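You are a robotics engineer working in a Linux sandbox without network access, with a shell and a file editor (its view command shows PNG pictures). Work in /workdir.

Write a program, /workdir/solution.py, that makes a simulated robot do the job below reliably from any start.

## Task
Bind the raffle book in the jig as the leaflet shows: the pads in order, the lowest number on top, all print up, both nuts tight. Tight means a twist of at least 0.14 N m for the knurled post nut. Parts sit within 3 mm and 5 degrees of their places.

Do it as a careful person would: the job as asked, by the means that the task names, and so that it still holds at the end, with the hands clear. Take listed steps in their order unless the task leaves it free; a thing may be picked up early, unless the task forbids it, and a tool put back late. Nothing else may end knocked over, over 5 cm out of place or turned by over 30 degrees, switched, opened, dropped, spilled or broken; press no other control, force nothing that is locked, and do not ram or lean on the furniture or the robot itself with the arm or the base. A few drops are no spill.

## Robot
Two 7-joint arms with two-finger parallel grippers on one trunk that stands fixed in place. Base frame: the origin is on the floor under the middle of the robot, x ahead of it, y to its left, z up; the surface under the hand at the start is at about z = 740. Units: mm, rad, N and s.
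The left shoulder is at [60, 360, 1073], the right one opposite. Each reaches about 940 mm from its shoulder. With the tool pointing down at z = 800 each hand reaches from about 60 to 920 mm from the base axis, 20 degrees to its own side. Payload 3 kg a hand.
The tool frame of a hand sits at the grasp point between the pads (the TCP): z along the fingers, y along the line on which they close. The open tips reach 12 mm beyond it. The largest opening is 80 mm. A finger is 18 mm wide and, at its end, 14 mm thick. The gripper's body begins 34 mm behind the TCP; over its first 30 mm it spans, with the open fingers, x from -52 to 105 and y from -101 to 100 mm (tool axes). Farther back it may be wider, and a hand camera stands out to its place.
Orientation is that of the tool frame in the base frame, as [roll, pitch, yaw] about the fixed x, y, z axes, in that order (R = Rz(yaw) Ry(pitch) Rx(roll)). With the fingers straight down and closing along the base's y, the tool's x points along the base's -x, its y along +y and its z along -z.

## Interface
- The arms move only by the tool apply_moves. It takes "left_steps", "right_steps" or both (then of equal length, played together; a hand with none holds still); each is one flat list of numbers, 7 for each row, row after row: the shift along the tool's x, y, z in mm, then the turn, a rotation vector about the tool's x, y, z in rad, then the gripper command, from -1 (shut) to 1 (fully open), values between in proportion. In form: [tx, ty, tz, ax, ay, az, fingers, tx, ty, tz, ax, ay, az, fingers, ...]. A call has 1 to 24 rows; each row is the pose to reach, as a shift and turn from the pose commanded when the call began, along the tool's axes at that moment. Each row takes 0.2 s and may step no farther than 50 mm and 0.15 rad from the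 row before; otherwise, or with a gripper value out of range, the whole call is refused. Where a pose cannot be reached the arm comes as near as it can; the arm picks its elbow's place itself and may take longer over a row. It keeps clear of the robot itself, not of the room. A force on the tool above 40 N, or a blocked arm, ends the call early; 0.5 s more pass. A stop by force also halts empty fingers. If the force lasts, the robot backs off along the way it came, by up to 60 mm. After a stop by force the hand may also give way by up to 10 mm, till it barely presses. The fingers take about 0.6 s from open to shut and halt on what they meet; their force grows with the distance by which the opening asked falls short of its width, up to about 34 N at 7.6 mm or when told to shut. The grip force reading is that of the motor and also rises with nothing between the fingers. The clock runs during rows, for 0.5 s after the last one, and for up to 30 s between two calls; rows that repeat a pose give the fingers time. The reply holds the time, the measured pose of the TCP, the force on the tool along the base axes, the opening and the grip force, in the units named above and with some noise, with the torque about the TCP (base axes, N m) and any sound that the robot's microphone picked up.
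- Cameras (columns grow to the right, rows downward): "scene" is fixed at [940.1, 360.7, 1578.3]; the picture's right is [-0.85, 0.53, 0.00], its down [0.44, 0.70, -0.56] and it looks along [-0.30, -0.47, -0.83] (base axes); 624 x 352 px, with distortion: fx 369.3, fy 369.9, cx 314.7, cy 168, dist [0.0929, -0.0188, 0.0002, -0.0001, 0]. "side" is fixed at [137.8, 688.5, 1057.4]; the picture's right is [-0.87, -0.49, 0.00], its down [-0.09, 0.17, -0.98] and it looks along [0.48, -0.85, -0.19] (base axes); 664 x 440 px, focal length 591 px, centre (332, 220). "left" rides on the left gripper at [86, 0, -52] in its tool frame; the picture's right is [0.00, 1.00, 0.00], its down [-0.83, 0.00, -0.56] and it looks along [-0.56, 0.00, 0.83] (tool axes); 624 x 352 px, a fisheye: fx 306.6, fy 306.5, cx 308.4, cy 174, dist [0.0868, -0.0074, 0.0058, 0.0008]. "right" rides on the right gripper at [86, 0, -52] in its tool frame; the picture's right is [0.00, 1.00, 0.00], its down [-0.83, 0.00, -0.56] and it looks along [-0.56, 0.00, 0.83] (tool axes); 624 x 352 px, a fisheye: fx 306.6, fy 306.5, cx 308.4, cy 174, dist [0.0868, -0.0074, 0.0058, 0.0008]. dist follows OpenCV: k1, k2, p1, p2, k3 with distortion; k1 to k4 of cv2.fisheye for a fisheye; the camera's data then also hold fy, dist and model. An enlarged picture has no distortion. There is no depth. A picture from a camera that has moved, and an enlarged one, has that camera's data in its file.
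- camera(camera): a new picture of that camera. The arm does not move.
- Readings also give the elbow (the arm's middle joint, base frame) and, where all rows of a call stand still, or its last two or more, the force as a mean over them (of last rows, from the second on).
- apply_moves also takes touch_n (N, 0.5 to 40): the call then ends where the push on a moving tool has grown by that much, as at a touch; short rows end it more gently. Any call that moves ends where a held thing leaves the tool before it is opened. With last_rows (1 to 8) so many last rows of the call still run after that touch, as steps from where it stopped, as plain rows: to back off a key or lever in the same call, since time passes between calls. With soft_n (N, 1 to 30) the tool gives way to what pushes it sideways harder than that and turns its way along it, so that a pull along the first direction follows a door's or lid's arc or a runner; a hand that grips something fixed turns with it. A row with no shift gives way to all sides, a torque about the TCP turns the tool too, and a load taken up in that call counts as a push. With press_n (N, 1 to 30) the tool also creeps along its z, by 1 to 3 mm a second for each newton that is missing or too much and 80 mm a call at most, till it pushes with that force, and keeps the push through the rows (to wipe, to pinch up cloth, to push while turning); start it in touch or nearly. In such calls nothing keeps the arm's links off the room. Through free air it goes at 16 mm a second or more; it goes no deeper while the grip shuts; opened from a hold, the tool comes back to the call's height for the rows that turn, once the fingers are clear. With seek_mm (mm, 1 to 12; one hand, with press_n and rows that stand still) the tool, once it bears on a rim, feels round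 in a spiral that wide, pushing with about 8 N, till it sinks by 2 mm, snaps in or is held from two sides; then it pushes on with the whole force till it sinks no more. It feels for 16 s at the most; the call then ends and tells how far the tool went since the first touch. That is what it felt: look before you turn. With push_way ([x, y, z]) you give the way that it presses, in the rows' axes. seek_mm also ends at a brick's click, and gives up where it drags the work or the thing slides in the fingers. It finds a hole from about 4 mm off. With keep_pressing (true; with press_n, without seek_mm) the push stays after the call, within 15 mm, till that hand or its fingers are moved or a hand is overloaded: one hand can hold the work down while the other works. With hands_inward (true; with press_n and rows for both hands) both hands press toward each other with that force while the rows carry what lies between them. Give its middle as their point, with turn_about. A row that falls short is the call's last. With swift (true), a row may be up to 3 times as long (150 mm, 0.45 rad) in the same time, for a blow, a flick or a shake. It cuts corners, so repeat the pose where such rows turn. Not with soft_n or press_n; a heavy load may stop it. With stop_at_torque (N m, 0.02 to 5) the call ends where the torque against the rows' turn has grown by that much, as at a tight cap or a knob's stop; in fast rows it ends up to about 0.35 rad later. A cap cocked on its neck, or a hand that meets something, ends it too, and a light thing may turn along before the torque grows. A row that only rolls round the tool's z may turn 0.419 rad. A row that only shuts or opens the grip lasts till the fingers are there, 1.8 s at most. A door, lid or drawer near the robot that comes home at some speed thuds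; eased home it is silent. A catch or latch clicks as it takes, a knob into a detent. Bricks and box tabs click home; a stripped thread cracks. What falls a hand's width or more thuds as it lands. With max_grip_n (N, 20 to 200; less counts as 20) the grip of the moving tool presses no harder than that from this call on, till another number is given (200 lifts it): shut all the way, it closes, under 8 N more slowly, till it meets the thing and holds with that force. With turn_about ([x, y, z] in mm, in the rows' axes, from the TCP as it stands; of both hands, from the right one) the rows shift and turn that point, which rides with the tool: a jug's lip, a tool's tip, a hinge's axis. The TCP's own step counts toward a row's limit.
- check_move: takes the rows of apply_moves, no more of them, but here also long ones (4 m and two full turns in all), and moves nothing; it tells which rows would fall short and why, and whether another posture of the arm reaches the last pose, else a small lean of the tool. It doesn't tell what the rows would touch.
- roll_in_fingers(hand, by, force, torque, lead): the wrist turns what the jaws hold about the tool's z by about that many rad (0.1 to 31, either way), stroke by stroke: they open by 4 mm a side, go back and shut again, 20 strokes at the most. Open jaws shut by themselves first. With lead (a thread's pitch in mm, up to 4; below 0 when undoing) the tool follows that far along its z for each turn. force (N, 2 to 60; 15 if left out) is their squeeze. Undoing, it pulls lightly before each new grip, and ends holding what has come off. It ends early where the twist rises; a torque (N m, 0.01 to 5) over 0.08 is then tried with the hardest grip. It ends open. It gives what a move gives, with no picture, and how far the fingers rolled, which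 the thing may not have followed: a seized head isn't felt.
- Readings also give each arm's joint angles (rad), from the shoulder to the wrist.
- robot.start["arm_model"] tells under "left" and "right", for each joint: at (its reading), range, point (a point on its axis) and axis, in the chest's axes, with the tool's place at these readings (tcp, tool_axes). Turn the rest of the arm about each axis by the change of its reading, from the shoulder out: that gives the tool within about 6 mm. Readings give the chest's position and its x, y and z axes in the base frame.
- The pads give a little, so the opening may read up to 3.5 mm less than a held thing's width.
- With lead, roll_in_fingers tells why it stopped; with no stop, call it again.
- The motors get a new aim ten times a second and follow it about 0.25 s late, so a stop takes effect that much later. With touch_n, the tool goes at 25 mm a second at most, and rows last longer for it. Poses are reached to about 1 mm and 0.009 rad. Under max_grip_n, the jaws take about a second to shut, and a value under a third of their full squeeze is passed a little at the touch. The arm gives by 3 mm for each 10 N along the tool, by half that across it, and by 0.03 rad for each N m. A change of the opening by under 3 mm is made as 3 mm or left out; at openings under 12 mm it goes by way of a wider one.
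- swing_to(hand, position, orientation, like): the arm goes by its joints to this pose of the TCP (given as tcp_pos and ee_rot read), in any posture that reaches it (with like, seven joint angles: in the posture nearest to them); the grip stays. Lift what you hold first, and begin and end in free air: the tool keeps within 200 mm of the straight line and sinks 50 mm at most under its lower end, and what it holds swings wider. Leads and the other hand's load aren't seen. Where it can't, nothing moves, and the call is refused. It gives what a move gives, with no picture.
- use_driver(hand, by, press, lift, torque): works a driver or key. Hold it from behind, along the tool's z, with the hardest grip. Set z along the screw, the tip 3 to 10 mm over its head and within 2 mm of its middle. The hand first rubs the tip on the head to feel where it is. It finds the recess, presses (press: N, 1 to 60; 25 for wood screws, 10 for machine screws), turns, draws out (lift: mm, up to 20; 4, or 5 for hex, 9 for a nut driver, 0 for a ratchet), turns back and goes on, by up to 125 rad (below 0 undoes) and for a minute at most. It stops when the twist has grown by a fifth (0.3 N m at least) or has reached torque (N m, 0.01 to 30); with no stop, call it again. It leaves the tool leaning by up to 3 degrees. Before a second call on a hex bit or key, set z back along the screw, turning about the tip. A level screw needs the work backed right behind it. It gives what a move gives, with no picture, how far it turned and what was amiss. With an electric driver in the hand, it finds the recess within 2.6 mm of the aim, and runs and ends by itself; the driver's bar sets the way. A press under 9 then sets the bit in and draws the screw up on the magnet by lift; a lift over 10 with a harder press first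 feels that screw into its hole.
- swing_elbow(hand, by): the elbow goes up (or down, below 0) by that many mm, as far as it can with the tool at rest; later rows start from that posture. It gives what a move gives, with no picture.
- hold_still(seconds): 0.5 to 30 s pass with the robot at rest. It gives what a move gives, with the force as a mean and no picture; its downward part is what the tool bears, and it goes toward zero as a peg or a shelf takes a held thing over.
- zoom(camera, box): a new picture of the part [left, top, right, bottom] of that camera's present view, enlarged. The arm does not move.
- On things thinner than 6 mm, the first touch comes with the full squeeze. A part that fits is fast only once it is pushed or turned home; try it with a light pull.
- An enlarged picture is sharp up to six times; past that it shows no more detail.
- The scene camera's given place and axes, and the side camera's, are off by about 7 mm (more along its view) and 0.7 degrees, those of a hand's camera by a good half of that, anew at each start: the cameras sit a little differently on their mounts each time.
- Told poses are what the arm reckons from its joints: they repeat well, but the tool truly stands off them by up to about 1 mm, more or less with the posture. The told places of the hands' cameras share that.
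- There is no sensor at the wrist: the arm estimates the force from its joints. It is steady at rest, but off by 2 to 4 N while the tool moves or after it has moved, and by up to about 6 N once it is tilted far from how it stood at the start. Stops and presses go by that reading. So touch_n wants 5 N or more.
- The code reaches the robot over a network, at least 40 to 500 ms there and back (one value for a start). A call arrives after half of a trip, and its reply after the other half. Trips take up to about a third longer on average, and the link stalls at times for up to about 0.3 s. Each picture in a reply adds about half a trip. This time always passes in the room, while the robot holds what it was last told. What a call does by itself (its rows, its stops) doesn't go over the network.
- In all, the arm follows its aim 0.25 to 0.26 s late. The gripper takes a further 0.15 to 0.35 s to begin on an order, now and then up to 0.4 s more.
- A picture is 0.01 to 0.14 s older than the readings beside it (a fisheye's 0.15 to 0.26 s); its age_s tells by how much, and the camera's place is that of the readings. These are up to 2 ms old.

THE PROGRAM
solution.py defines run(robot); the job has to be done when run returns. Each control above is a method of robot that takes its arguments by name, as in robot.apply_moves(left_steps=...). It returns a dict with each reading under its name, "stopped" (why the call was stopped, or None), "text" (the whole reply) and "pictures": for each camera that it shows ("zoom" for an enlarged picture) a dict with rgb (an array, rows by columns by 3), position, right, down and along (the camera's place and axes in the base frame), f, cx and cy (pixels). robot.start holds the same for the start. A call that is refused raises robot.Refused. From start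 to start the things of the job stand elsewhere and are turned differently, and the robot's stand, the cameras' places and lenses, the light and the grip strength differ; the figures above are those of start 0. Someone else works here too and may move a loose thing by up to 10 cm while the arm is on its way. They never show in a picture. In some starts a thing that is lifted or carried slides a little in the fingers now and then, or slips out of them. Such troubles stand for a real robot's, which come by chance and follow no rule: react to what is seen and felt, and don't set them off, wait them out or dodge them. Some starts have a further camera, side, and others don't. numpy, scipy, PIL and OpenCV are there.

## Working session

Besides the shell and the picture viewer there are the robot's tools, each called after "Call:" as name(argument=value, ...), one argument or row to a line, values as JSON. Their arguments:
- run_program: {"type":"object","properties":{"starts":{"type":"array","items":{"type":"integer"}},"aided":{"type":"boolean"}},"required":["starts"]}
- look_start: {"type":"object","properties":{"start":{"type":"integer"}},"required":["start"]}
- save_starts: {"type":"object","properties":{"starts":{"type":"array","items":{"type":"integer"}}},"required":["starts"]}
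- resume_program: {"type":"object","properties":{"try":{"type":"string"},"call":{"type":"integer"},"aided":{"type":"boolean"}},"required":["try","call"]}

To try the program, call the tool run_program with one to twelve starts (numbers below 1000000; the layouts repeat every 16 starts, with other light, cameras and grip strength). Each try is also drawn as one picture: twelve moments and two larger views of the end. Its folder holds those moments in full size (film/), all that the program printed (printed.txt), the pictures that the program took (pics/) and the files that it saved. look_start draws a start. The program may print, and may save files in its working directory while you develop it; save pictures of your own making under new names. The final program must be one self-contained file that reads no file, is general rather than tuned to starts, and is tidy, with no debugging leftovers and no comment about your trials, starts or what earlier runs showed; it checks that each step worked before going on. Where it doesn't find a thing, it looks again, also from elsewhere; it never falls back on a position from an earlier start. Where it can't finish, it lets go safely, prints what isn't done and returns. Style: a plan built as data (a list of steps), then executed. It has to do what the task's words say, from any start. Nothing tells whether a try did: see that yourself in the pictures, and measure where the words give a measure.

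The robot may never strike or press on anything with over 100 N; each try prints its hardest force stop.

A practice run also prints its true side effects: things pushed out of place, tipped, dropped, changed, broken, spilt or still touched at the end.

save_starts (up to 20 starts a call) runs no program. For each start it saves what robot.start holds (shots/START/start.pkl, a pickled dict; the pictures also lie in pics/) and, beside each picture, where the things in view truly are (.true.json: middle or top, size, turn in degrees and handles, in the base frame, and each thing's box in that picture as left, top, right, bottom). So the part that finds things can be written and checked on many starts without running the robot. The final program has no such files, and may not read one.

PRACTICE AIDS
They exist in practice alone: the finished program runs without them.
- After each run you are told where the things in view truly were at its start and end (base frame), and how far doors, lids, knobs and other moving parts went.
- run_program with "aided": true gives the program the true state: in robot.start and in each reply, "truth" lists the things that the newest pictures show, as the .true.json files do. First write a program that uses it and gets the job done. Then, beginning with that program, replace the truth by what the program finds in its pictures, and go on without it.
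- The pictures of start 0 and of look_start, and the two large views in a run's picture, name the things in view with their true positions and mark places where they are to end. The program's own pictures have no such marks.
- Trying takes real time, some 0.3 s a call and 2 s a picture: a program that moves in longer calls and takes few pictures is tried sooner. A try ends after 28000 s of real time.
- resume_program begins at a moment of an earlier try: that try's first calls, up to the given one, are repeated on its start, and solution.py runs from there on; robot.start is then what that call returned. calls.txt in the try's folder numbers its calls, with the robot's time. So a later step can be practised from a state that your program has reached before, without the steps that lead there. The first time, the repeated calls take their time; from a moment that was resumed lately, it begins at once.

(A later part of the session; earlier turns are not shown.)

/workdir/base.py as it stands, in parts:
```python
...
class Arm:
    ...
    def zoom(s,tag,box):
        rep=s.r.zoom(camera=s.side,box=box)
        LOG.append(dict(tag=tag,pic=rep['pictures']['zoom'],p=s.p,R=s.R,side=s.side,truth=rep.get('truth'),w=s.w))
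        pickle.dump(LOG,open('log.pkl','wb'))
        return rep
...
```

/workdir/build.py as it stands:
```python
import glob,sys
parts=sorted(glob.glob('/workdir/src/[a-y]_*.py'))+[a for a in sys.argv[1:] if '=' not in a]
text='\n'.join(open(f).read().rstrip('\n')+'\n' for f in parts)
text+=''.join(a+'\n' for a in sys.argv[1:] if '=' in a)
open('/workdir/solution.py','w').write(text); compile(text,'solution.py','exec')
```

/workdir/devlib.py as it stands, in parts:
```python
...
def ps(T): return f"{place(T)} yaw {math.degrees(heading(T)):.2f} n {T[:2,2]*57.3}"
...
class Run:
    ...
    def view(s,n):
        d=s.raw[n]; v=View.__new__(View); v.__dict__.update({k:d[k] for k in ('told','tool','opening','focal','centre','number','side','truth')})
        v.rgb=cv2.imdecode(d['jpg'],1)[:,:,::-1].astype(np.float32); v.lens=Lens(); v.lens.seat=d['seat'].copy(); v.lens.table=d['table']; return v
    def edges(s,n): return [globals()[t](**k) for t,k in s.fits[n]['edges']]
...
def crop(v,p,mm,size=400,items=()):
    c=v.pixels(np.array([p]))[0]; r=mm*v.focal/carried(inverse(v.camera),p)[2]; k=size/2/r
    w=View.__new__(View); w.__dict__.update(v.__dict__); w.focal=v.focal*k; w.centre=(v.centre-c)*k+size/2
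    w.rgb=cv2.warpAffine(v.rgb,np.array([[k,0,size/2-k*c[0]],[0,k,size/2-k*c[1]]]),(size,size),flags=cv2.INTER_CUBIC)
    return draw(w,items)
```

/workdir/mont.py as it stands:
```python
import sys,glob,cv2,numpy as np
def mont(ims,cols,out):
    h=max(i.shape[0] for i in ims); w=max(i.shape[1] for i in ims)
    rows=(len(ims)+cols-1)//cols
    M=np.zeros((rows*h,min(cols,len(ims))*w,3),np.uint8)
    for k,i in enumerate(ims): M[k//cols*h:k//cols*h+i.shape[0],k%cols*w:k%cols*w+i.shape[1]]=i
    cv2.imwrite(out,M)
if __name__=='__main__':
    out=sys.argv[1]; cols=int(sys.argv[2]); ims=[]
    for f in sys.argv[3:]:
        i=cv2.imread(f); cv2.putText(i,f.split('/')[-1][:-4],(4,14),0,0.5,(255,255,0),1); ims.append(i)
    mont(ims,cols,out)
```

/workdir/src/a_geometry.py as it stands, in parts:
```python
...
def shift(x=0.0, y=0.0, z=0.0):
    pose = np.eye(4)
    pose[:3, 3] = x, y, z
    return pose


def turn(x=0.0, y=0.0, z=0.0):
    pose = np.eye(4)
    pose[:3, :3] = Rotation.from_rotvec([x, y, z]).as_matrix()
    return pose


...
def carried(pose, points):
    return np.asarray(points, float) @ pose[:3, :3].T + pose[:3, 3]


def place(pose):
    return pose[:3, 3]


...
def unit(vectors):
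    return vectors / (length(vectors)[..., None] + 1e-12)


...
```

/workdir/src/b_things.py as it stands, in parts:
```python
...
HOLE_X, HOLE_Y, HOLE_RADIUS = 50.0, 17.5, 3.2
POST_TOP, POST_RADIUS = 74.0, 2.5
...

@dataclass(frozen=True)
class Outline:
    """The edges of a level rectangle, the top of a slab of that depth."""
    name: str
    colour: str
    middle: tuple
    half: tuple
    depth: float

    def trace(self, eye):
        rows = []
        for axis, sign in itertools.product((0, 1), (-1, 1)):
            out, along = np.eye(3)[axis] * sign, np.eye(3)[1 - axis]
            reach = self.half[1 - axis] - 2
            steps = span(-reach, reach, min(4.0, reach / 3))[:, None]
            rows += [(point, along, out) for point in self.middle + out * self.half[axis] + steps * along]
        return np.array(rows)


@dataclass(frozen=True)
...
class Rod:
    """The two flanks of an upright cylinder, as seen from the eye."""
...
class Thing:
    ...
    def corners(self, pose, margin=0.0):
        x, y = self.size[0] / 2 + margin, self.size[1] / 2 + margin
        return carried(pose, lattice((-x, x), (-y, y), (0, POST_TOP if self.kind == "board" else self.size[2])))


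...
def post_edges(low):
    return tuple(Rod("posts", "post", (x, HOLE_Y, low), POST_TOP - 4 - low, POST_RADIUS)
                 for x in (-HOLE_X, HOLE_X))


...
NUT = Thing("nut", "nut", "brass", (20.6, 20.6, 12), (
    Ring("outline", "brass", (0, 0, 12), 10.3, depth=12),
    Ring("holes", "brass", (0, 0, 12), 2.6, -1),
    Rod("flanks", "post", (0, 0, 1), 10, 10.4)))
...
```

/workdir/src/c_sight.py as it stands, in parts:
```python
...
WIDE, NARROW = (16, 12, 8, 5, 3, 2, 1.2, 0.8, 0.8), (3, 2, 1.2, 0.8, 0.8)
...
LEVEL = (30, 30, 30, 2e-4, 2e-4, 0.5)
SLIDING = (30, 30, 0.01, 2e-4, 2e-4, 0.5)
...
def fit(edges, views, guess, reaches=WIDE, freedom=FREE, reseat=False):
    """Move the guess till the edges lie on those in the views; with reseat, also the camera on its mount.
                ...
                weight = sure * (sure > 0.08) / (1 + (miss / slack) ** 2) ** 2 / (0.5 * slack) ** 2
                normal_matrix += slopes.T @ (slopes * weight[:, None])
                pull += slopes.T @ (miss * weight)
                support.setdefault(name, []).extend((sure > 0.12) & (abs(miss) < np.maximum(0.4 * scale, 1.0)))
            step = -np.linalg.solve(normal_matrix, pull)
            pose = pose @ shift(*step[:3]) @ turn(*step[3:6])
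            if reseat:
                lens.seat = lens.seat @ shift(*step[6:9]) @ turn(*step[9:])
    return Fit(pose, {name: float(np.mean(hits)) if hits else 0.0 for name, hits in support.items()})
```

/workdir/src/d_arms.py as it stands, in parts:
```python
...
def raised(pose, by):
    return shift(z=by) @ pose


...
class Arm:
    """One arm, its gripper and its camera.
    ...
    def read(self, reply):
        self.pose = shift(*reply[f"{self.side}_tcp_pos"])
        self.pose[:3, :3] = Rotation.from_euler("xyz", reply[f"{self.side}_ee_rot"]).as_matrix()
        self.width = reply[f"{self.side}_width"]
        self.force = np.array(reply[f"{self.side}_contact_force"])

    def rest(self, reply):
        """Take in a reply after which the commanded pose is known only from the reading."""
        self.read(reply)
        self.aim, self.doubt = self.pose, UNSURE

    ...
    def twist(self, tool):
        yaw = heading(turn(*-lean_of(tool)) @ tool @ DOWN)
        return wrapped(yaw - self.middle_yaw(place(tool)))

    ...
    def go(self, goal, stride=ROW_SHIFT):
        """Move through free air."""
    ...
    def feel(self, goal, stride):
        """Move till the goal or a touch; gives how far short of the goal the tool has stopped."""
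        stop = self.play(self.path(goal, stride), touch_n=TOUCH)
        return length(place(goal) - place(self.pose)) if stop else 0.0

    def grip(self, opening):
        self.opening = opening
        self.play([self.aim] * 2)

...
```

View /workdir/v/a.png

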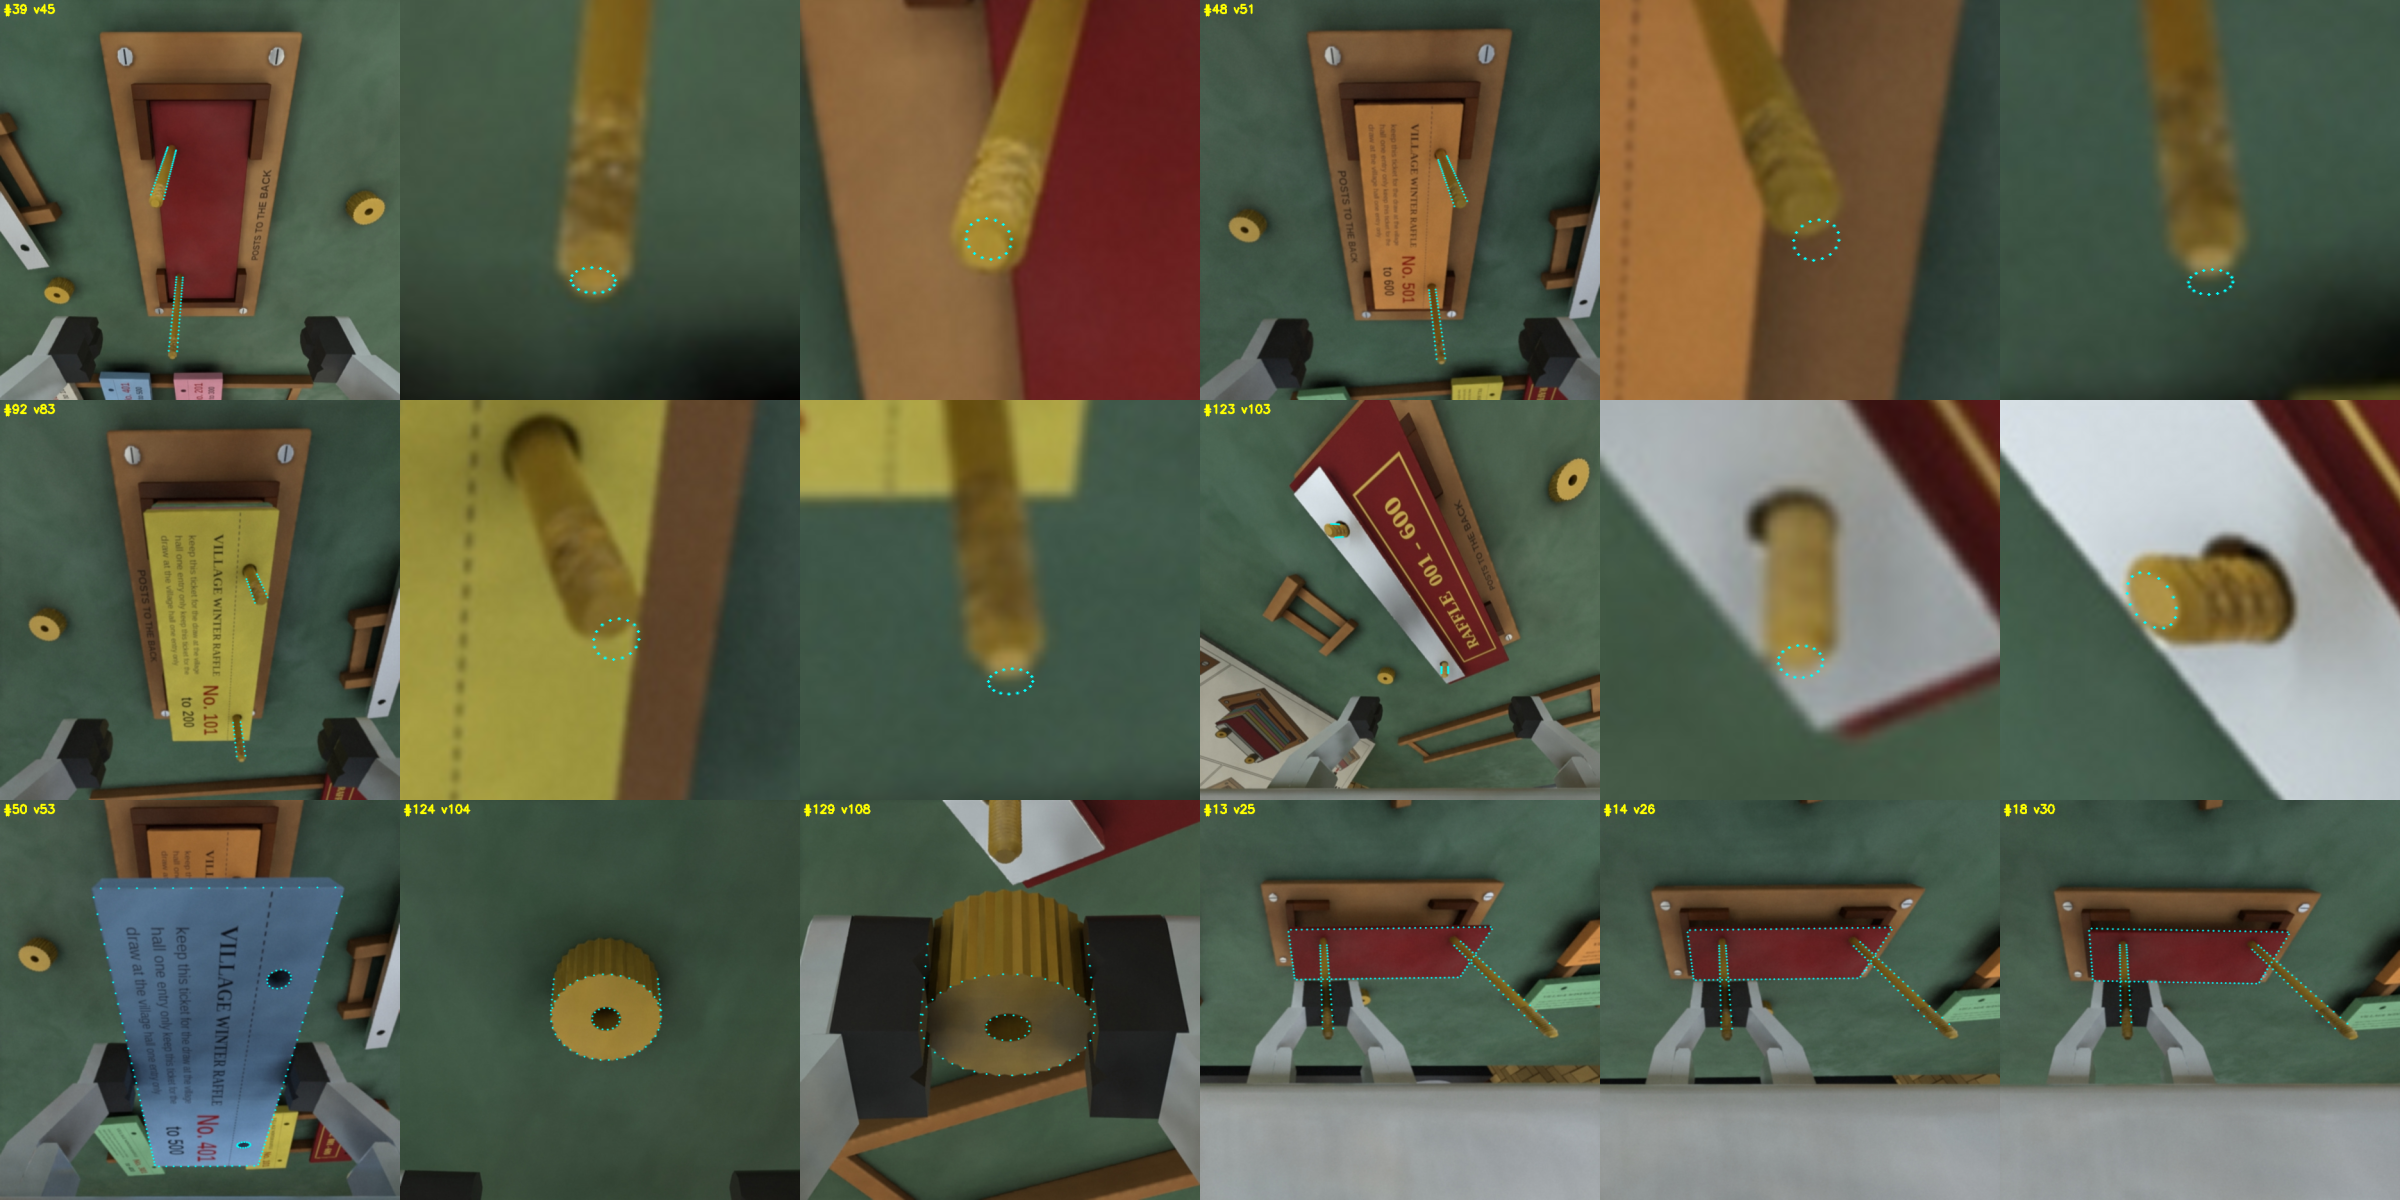

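```bash
cd /workdir && python - <<'EOF'
s=open('src/b_things.py').read()
s=s.replace('''@dataclass(frozen=True)
class Thing:''','''@dataclass(frozen=True)
class Dome:
    """The upper half of a ball's silhouette, as seen from the eye."""
    name: str
    colour: str
    middle: tuple
    radius: float
    depth: float = 0.0

    def trace(self, eye):
        sight = unit(self.middle - eye)
        side = unit(np.cross(sight, [0, 0, 1]))
        angle = np.linspace(-1.1, 1.1, 11)[:, None]
        out = np.cos(angle) * np.cross(side, sight) + np.sin(angle) * side
        return np.stack([self.middle + self.radius * out, np.cross(sight, out), out], 1)


@dataclass(frozen=True)
class Thing:''')
s=s.replace('''    return tuple(Rod("posts", "post", (x, HOLE_Y, low), POST_TOP - 4 - low, POST_RADIUS)
                 for x in (-HOLE_X, HOLE_X))
''','''    """The posts' flanks from that height up."""
    return tuple(Rod("posts", "post", (x, HOLE_Y, low), POST_TOP - 3 - low, POST_RADIUS) for x in (-HOLE_X, HOLE_X))


POST_TIPS = tuple(Dome("tips", "post", (x, HOLE_Y, POST_TOP - 1.9), POST_RADIUS) for x in (-HOLE_X, HOLE_X))
''')
s=s.replace('(0, POST_TOP if self.kind == "board" else self.size[2])','(0, 40 if self.kind == "board" else self.size[2])')
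open('src/b_things.py','w').write(s)
s=open('src/c_sight.py').read()
s=s.replace('{name: float(np.mean(hits)) if hits else 0.0 for name, hits in support.items()})','{name: float(np.mean(hits)) for name, hits in support.items() if hits})')
open('src/c_sight.py','w').write(s)
EOF
cat > t5.py <<'EOF'
from devlib import *
R=Run('011_start1'); ims=[]
for n in (39,48,60,69,81,92,101,109,123,127):
    f=R.fits[n]; v=R.view(f['views'][0]); E=R.edges(n); jig=f['guess']
    g=fit(E+list(POST_TIPS),[v],jig,NARROW,SLIDING); h=fit(E+list(POST_TIPS),[v],jig,NARROW,LEVEL)
    print(n,v.side,'jig',place(jig),'old',place(f['pose'])[:2],'new',ps(g.pose)[:38],np.round(list(g.support.values()),2),'zfree',place(h.pose)-place(g.pose),[t['centre'] for t in v.truth if 'back' in t['name']])
    if n in (39,48,92,123,69,101):
        for x in (-50,50): ims.append(crop(v,carried(g.pose,[x,17.5,70]),10,300,[(E+list(POST_TIPS),g.pose,(255,255,0))]))
for n in (116,117,118): ims.append(crop(R.view(101),np.array([488,-126,752]),20,300,[(NUT.edges,R.fits[n]['pose'],(255,255,0))]))
print(R.view(101).focal,place(R.view(101).camera))
mont(ims,6,'v/a.png')
EOF
python t5.py
```

```text
39 right jig [ 605.31 -120.87  752.45] old [ 604.82 -121.77] new [ 604.85 -121.65  752.45] yaw -90.14 n [1.   0.95] zfree [ 0.1   0.4  -0.32] [[605.0, -120.0, 789.0]]
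48 left jig [ 604.56 -120.14  752.04] old [ 604.9  -121.96] new [ 604.23 -119.71  752.04] yaw -90.00 n [0.9 1. ] zfree [ 0.14 -0.45 -0.47] [[605.0, -121.0, 789.0]]
60 right jig [ 605.31 -120.54  752.67] old [ 605.98 -119.53] new [ 605.51 -121.36  752.67] yaw -90.28 n [0.97 1.  ] zfree [ 0.09  0.36 -0.6 ] [[605.0, -121.0, 789.0]]
69 left jig [ 604.78 -119.65  751.8 ] old [ 606.2  -121.45] new [ 605.29 -118.7   751.8 ] yaw -89.97 n [0.97 1.  ] zfree [ 0.13 -0.37 -0.44] [[605.0, -120.0, 789.0]]
81 right jig [ 605.33 -120.33  752.7 ] old [ 606.21 -119.57] new [ 605.81 -120.97  752.7 ] yaw -90.12 n [0.98 0.95] zfree [ 0.11  0.39 -0.67] [[606.0, -121.0, 789.0]]
92 left jig [ 604.37 -119.86  752.21] old [ 605.53 -120.6 ] new [ 604.83 -118.52  752.21] yaw -89.88 n [0.92 0.95] zfree [ 0.18 -0.58 -0.48] [[606.0, -120.0, 789.0]]
101 right jig [ 605.2  -120.38  752.54] old [ 605.88 -119.79] new [ 605.66 -120.63  752.54] yaw -90.13 n [0.96 1.  ] zfree [ 0.09  0.36 -0.63] [[606.0, -120.0, 789.0]]
109 right jig [ 605.51 -120.57  752.77] old [ 606.13 -120.78] new [ 606.13 -120.64  752.77] yaw -90.12 n [1.   0.95] zfree [-0.01  0.5  -0.66] [[606.0, -120.0, 789.0]]
123 right jig [ 605.43 -120.49  752.68] old [ 605.87 -121.1 ] new [ 605.76 -120.84  752.68] yaw -90.48 n [0.96 0.64] zfree [ 0.14 -0.35 -0.86] [[605.0, -121.0, 789.0]]
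127 right jig [ 605.24 -120.33  752.66] old [ 605.65 -120.89] new [ 605.59 -120.74  752.66] yaw -90.38 n [0.96 0.55] zfree [ 0.13 -0.36 -0.88] [[605.0, -121.0, 789.0]]
446.1 [ 488.28 -126.56 1029.09]
```

View /workdir/v/a.png

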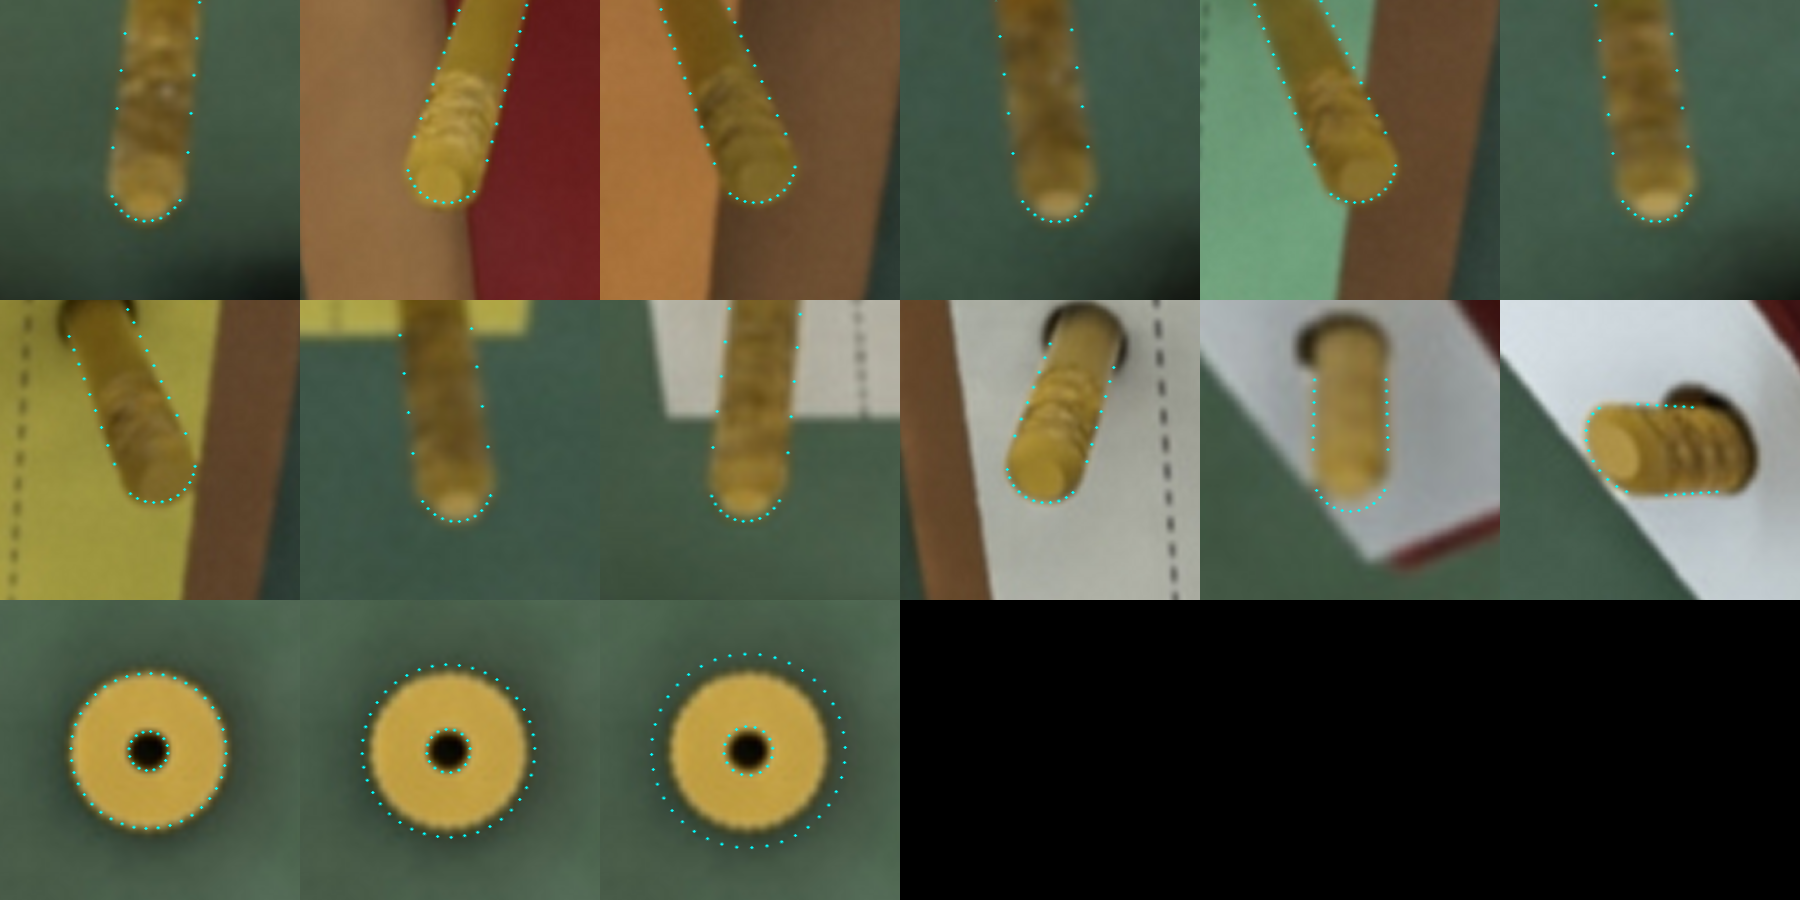

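```bash
cd /workdir && sed -i 's/POST_TOP - 1.9), POST_RADIUS/POST_TOP - 2.45), POST_RADIUS/' src/b_things.py && tail -3 runs/011_start1/calls.txt | cut -c1-200 && cat > exp/nut1.py <<'EOF'
import pickle
np.set_printoptions(precision=2,suppress=True,linewidth=220)
def extra(rep): return ' | '.join(l for l in rep['text'].split('\n') if not l.startswith(('t:','left_','right_','chest','right joints','left joints')))
def run(robot):
    class P: pass
    p=P(); p.start={**pickle.load(open('/workdir/shots/0/start.pkl','rb')),**{k:v for k,v in robot.hold_still(seconds=0.5).items() if k!='pictures'}}
    p.apply_moves=robot.apply_moves; p.zoom=robot.zoom
    a=Arm(p,'right'); a.opening=0
    def st(tag,rep=None):
        r=robot.zoom(camera='right',box=[200,150,420,352])
        print(tag,place(a.pose),'tw',round(a.twist(a.pose),2),a.force,a.width,[(t['centre'],t['yaw'],t['tilt']) for t in r['truth'] if 'nut' in t['name'] and t['centre'][2]>800],extra(rep) if rep else '',rep['t'] if rep else '', rep['right_ft_torque'] if rep else '')
    T=shift(0.1,-0.95,0)@a.pose; z0=place(T)[2]-840.78
    at=lambda z: raised(T,z+z0-place(T)[2])
    a.go(at(829)); st('above')
    print(a.feel(at(815),0.8)); st('felt')
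    rep=robot.roll_in_fingers(hand='right',by=6.3,lead=1.0,torque=0.2); a.rest(rep); st('roll1',rep)
    rep=robot.roll_in_fingers(hand='right',by=12.6,lead=1.0,torque=0.2); a.rest(rep); st('roll2',rep)
EOF
python build.py exp/nut1.py
```

```text
444 659.7 s apply_moves
445 661.0 s apply_moves
446 661.1 s zoom
```

Call:
resume_program(
  try="011_start1",
  call=446,
  aided=true,
)

```text
start 1: the program ran to its end; ended at 743 s after 9 calls; force stops 0; side effects: none; picture: runs/012_start1/film.png
truly, at the start (base frame, mm): back board with posts middle [456.0, 78.0, 785.0], turned 33.0 degrees; orange ticket pad middle [600.0, -406.0, 756.0], turned -81.0 degrees; blue ticket pad middle [695.0, 154.0, 756.0], turned -93.0 degrees; green ticket pad middle [514.0, -417.0, 756.0], turned -82.0 degrees; pink ticket pad middle [608.0, 156.0, 756.0], turned -90.0 degrees; yellow ticket pad middle [687.0, -395.0, 756.0], turned -85.0 degrees; white ticket pad middle [782.0, 152.0, 756.0], turned -90.0 degrees; lettered cover board middle [773.0, -385.0, 754.0], turned -83.0 degrees; clamp strip middle [743.0, -149.0, 754.0], turned -80.0 degrees; knurled post nut middle [730.0, -45.0, 746.0], turned -29.0 degrees; knurled post nut middle [488.0, -126.0, 746.0], turned -44.0 degrees; strip rest middle [743.0, -149.0, 746.0], turned -80.0 degrees; pad rest middle [651.0, 155.0, 746.0], turned -91.0 degrees; pad rest middle [643.0, -401.0, 746.0], turned -83.0 degrees; leaflet middle [974.0, -120.0, 873.0], turned -90.0 degrees
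truly, at the end (base frame, mm): back board with posts middle [605.0, -121.0, 789.0], turned -90.0 degrees; orange ticket pad middle [605.0, -121.0, 760.0], turned -90.0 degrees; blue ticket pad middle [606.0, -121.0, 768.0], turned -90.0 degrees; green ticket pad middle [606.0, -120.0, 776.0], turned -90.0 degrees; pink ticket pad middle [606.0, -121.0, 784.0], turned -90.0 degrees; yellow ticket pad middle [606.0, -120.0, 792.0], turned -90.0 degrees; white ticket pad middle [606.0, -121.0, 800.0], turned -90.0 degrees; lettered cover board middle [606.0, -121.0, 806.0], turned -90.0 degrees; clamp strip middle [623.0, -121.0, 810.0], turned -90.0 degrees; knurled post nut middle [623.0, -71.0, 821.0], turned -11.0 degrees; knurled post nut middle [488.0, -126.0, 746.0], turned -44.0 degrees; strip rest middle [744.0, -148.0, 746.0], turned -80.0 degrees; pad rest middle [651.0, 155.0, 746.0], turned -91.0 degrees; pad rest middle [643.0, -401.0, 746.0], turned -83.0 degrees; leaflet middle [974.0, -120.0, 873.0], turned -90.0 degrees
above [622.9 -71.4 841.7] tw -0.21 [0.3 0.4 0.9] 19.0 [([623.0, -70.0, 834.0], -9.0, 0)]   
2.486543786061188
felt [622.9 -71.5 830.4] tw -0.21 [-1.4  1.   1.8] 19.0 [([623.0, -70.0, 823.0], -9.0, 0)]   
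roll1 [623.9 -71.5 829.7] tw -0.24 [1.6 1.8 0.4] 30.9 [([623.0, -71.0, 822.0], -9.0, 0)] fingers rolled: 6.301 | strokes: 4 695.1 [-0.19, 0.19, 0.13]
roll2 [623.1 -70.8 828. ] tw -0.28 [0.5 0.4 0.1] 30.9 [([623.0, -71.0, 821.0], -11.0, 0)] fingers rolled: 12.601 | strokes: 6 743.3 [-0.11, 0.25, -0.15]
```

```bash
cd /workdir && python - <<'EOF'
s=open('exp/nut1.py').read()
i=s.index("    rep=robot.roll_in")
s=s[:i]+'''    for i in range(3):
        rep=robot.roll_in_fingers(hand='right',by=31,lead=0.8,torque=0.2); a.rest(rep); st('roll',rep); print({k:v for k,v in rep.items() if not k.startswith(('left','right','chest','text','truth'))})
        if rep['stopped']: break
    rep=robot.roll_in_fingers(hand='right',by=1,lead=0.8,torque=0.2); a.rest(rep); st('again',rep); print(rep['stopped'])
    a.opening=35; a.grip(35); a.grip(0); st('gripped')
    for i in range(2):
        g=a.aim@turn(z=0.4); rep=robot.apply_moves(right_steps=[float(v) for k in range(1,13) for v in (0,0,0,0,0,0.02*k,-1)],stop_at_torque=0.2); a.rest(rep); st('twist',rep)
        rep=robot.hold_still(seconds=1); st('still',rep)
    a.grip(35);rep=robot.hold_still(seconds=1); st('open',rep); a.go(raised(a.aim,40)); st('up')
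'''
open('exp/nut1.py','w').write(s)
EOF
python build.py exp/nut1.py
```

```text
(no output)
```

Call:
resume_program(
  try="011_start1",
  call=446,
  aided=true,
)

```text
start 1: the program ran to its end; ended at 858 s after 29 calls; force stops 0; side effects: none; picture: runs/013_start1/film.png
truly, at the start (base frame, mm): back board with posts middle [456.0, 78.0, 785.0], turned 33.0 degrees; orange ticket pad middle [600.0, -406.0, 756.0], turned -81.0 degrees; blue ticket pad middle [695.0, 154.0, 756.0], turned -93.0 degrees; green ticket pad middle [514.0, -417.0, 756.0], turned -82.0 degrees; pink ticket pad middle [608.0, 156.0, 756.0], turned -90.0 degrees; yellow ticket pad middle [687.0, -395.0, 756.0], turned -85.0 degrees; white ticket pad middle [782.0, 152.0, 756.0], turned -90.0 degrees; lettered cover board middle [773.0, -385.0, 754.0], turned -83.0 degrees; clamp strip middle [743.0, -149.0, 754.0], turned -80.0 degrees; knurled post nut middle [730.0, -45.0, 746.0], turned -29.0 degrees; knurled post nut middle [488.0, -126.0, 746.0], turned -44.0 degrees; strip rest middle [743.0, -149.0, 746.0], turned -80.0 degrees; pad rest middle [651.0, 155.0, 746.0], turned -91.0 degrees; pad rest middle [643.0, -401.0, 746.0], turned -83.0 degrees; leaflet middle [974.0, -120.0, 873.0], turned -90.0 degrees
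truly, at the end (base frame, mm): back board with posts middle [605.0, -121.0, 789.0], turned -90.0 degrees; orange ticket pad middle [605.0, -121.0, 760.0], turned -90.0 degrees; blue ticket pad middle [605.0, -121.0, 768.0], turned -90.0 degrees; green ticket pad middle [605.0, -120.0, 776.0], turned -90.0 degrees; pink ticket pad middle [605.0, -120.0, 784.0], turned -90.0 degrees; yellow ticket pad middle [605.0, -120.0, 792.0], turned -90.0 degrees; white ticket pad middle [605.0, -121.0, 800.0], turned -90.0 degrees; lettered cover board middle [605.0, -120.0, 806.0], turned -90.0 degrees; clamp strip middle [623.0, -121.0, 810.0], turned -90.0 degrees; knurled post nut middle [623.0, -71.0, 818.0], turned -98.0 degrees; knurled post nut middle [488.0, -126.0, 746.0], turned -44.0 degrees; strip rest middle [744.0, -148.0, 746.0], turned -80.0 degrees; pad rest middle [651.0, 155.0, 746.0], turned -91.0 degrees; leaflet middle [974.0, -120.0, 873.0], turned -90.0 degrees; pad rest middle [643.0, -401.0, 746.0], turned -83.0 degrees
above [623.  -71.3 841.7] tw -0.21 [0.  0.6 0.3] 19.0 [([623.0, -70.0, 834.0], -9.0, 0)]   
2.5025786700921233
felt [622.7 -71.6 830.5] tw -0.21 [-1.4  0.8  1.4] 19.0 [([623.0, -70.0, 823.0], -9.0, 0)]   
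roll [623.1 -71.  828. ] tw -3.02 [1.6 1.5 0.5] 30.9 [([623.0, -71.0, 821.0], 12.0, 0)] fingers rolled: 18.5 | strokes: 7 728.3 [-0.04, 0.26, -0.06]
{'stopped': None, 't': 728.3, 'fingers rolled': 18.5, 'strokes': 7, 'pictures': {}}
roll [623.4 -71.2 826. ] tw -1.83 [ 0.8  0.5 -0.1] 30.3 [([623.0, -71.0, 818.0], 41.0, 0)] fingers rolled: 17.645 | strokes: 8 807.7 [0.01, 0.12, -0.01]
{'stopped': None, 't': 807.7, 'fingers rolled': 17.645, 'strokes': 8, 'pictures': {}}
roll [623.2 -71.4 825.8] tw -0.86 [1.9 0.2 0. ] 30.9 [([623.0, -71.0, 818.0], -89.0, 0)] fingers rolled: 2.985 | strokes: 3 | stopped: the twist at the wrist rose to the torque asked for 834.1 [0.02, 0.22, 0.04]
{'stopped': 'the twist at the wrist rose to the torque asked for', 't': 834.1, 'fingers rolled': 2.985, 'strokes': 3, 'pictures': {}}
again [622.9 -71.  825.8] tw -0.95 [0.1 1.6 0.2] 30.9 [([623.0, -71.0, 818.0], -95.0, 0)] fingers rolled: 0.035 | strokes: 2 | stopped: the twist at the wrist rose to the torque asked for 845.6 [-0.21, 0.09, -0.02]
the twist at the wrist rose to the torque asked for
gripped [622.9 -71.  825.8] tw -0.95 [0.4 1.4 0. ] 19.0 [([623.0, -71.0, 818.0], -95.0, 0)]   
twist [623.1 -71.1 825.9] tw -1.0 [0.1 2.  0.3] 19.0 [([623.0, -71.0, 818.0], -97.0, 0)] stopped in row 4 (right hand): the torque grew by the amount asked; the commanded pose is now the measured one 849.5 [-0.32, 0.17, -0.01]
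still [623.1 -71.1 825.9] tw -1.0 [0.1 2.  0.3] 19.0 [([623.0, -71.0, 818.0], -97.0, 0)]  851.2 [-0.29, 0.16, -0.02]
twist [623.1 -71.1 825.8] tw -1.03 [0.3 2.2 0.3] 19.0 [([623.0, -71.0, 818.0], -98.0, 0)] stopped in row 3 (right hand): the torque grew by the amount asked; the commanded pose is now the measured one 852.5 [-0.46, 0.07, 0.01]
still [623.1 -71.1 825.8] tw -1.03 [0.3 2.2 0.3] 19.0 [([623.0, -71.0, 818.0], -98.0, 0)]  854.2 [-0.43, 0.07, 0.0]
open [623.1 -71.1 825.8] tw -1.03 [0.3 2.  0.3] 35.0 [([623.0, -71.0, 818.0], -98.0, 0)]  857.2 [-0.43, 0.06, -0.02]
up [622.8 -71.3 866. ] tw -1.03 [ 1.2  1.3 -0.2] 35.0 [([623.0, -71.0, 818.0], -98.0, 0)]
```

```bash
cd /workdir && grep -n -i roll runs/013_start1/calls.txt; tail -32 runs/013_start1/calls.txt | head -14 | tr '\n' ';'; python - <<'EOF'
s=open('exp/nut1.py').read()
i=s.index("    T=shift(0.1")
s=s[:i]+'''    st('start')
    for q in (0.08,0.11,0.14,0.2,0.25,0.3,0.4,0.5,0.7,1.0):
        rep=robot.roll_in_fingers(hand='right',by=4,lead=0.8,torque=q); a.rest(rep); st(q,rep)
'''
open('exp/nut2.py','w').write(s)
EOF
python build.py exp/nut2.py
```

```text
452:452 728.3 s roll_in_fingers
454:454 807.7 s roll_in_fingers
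456:456 834.1 s roll_in_fingers
458:458 845.6 s roll_in_fingers
444 659.7 s apply_moves;445 661.0 s apply_moves;446 661.1 s zoom;447 662.2 s hold_still;448 663.2 s apply_moves;449 663.2 s zoom;450 667.6 s apply_moves;451 667.6 s zoom;452 728.3 s roll_in_fingers;453 728.4 s zoom;454 807.7 s roll_in_fingers;455 807.7 s zoom;456 834.1 s roll_in_fingers;457 834.2 s zoom;
```

```bash
cd /workdir && ls && wc -l src/*.py && cat exp/nut2.py && cat build.py
```

```text
ba.py
base.py
build.py
dev1.py
dev2.py
devlib.py
exp
lg.py
m1.py
mont.py
pics
runs
shots
show.py
solution.py
src
start0
t1.py
t2.py
t3.py
t4.py
t5.py
v
   82 src/a_geometry.py
  155 src/b_things.py
  208 src/c_sight.py
  186 src/d_arms.py
  138 src/e_room.py
  421 src/f_work.py
 1190 total
import pickle
np.set_printoptions(precision=2,suppress=True,linewidth=220)
def extra(rep): return ' | '.join(l for l in rep['text'].split('\n') if not l.startswith(('t:','left_','right_','chest','right joints','left joints')))
def run(robot):
    class P: pass
    p=P(); p.start={**pickle.load(open('/workdir/shots/0/start.pkl','rb')),**{k:v for k,v in robot.hold_still(seconds=0.5).items() if k!='pictures'}}
    p.apply_moves=robot.apply_moves; p.zoom=robot.zoom
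    a=Arm(p,'right'); a.opening=0
    def st(tag,rep=None):
        r=robot.zoom(camera='right',box=[200,150,420,352])
        print(tag,place(a.pose),'tw',round(a.twist(a.pose),2),a.force,a.width,[(t['centre'],t['yaw'],t['tilt']) for t in r['truth'] if 'nut' in t['name'] and t['centre'][2]>800],extra(rep) if rep else '',rep['t'] if rep else '', rep['right_ft_torque'] if rep else '')
    st('start')
    for q in (0.08,0.11,0.14,0.2,0.25,0.3,0.4,0.5,0.7,1.0):
        rep=robot.roll_in_fingers(hand='right',by=4,lead=0.8,torque=q); a.rest(rep); st(q,rep)
import glob,sys
parts=sorted(glob.glob('/workdir/src/[a-y]_*.py'))+[a for a in sys.argv[1:] if '=' not in a]
text='\n'.join(open(f).read().rstrip('\n')+'\n' for f in parts)
text+=''.join(a+'\n' for a in sys.argv[1:] if '=' in a)
open('/workdir/solution.py','w').write(text); compile(text,'solution.py','exec')
```

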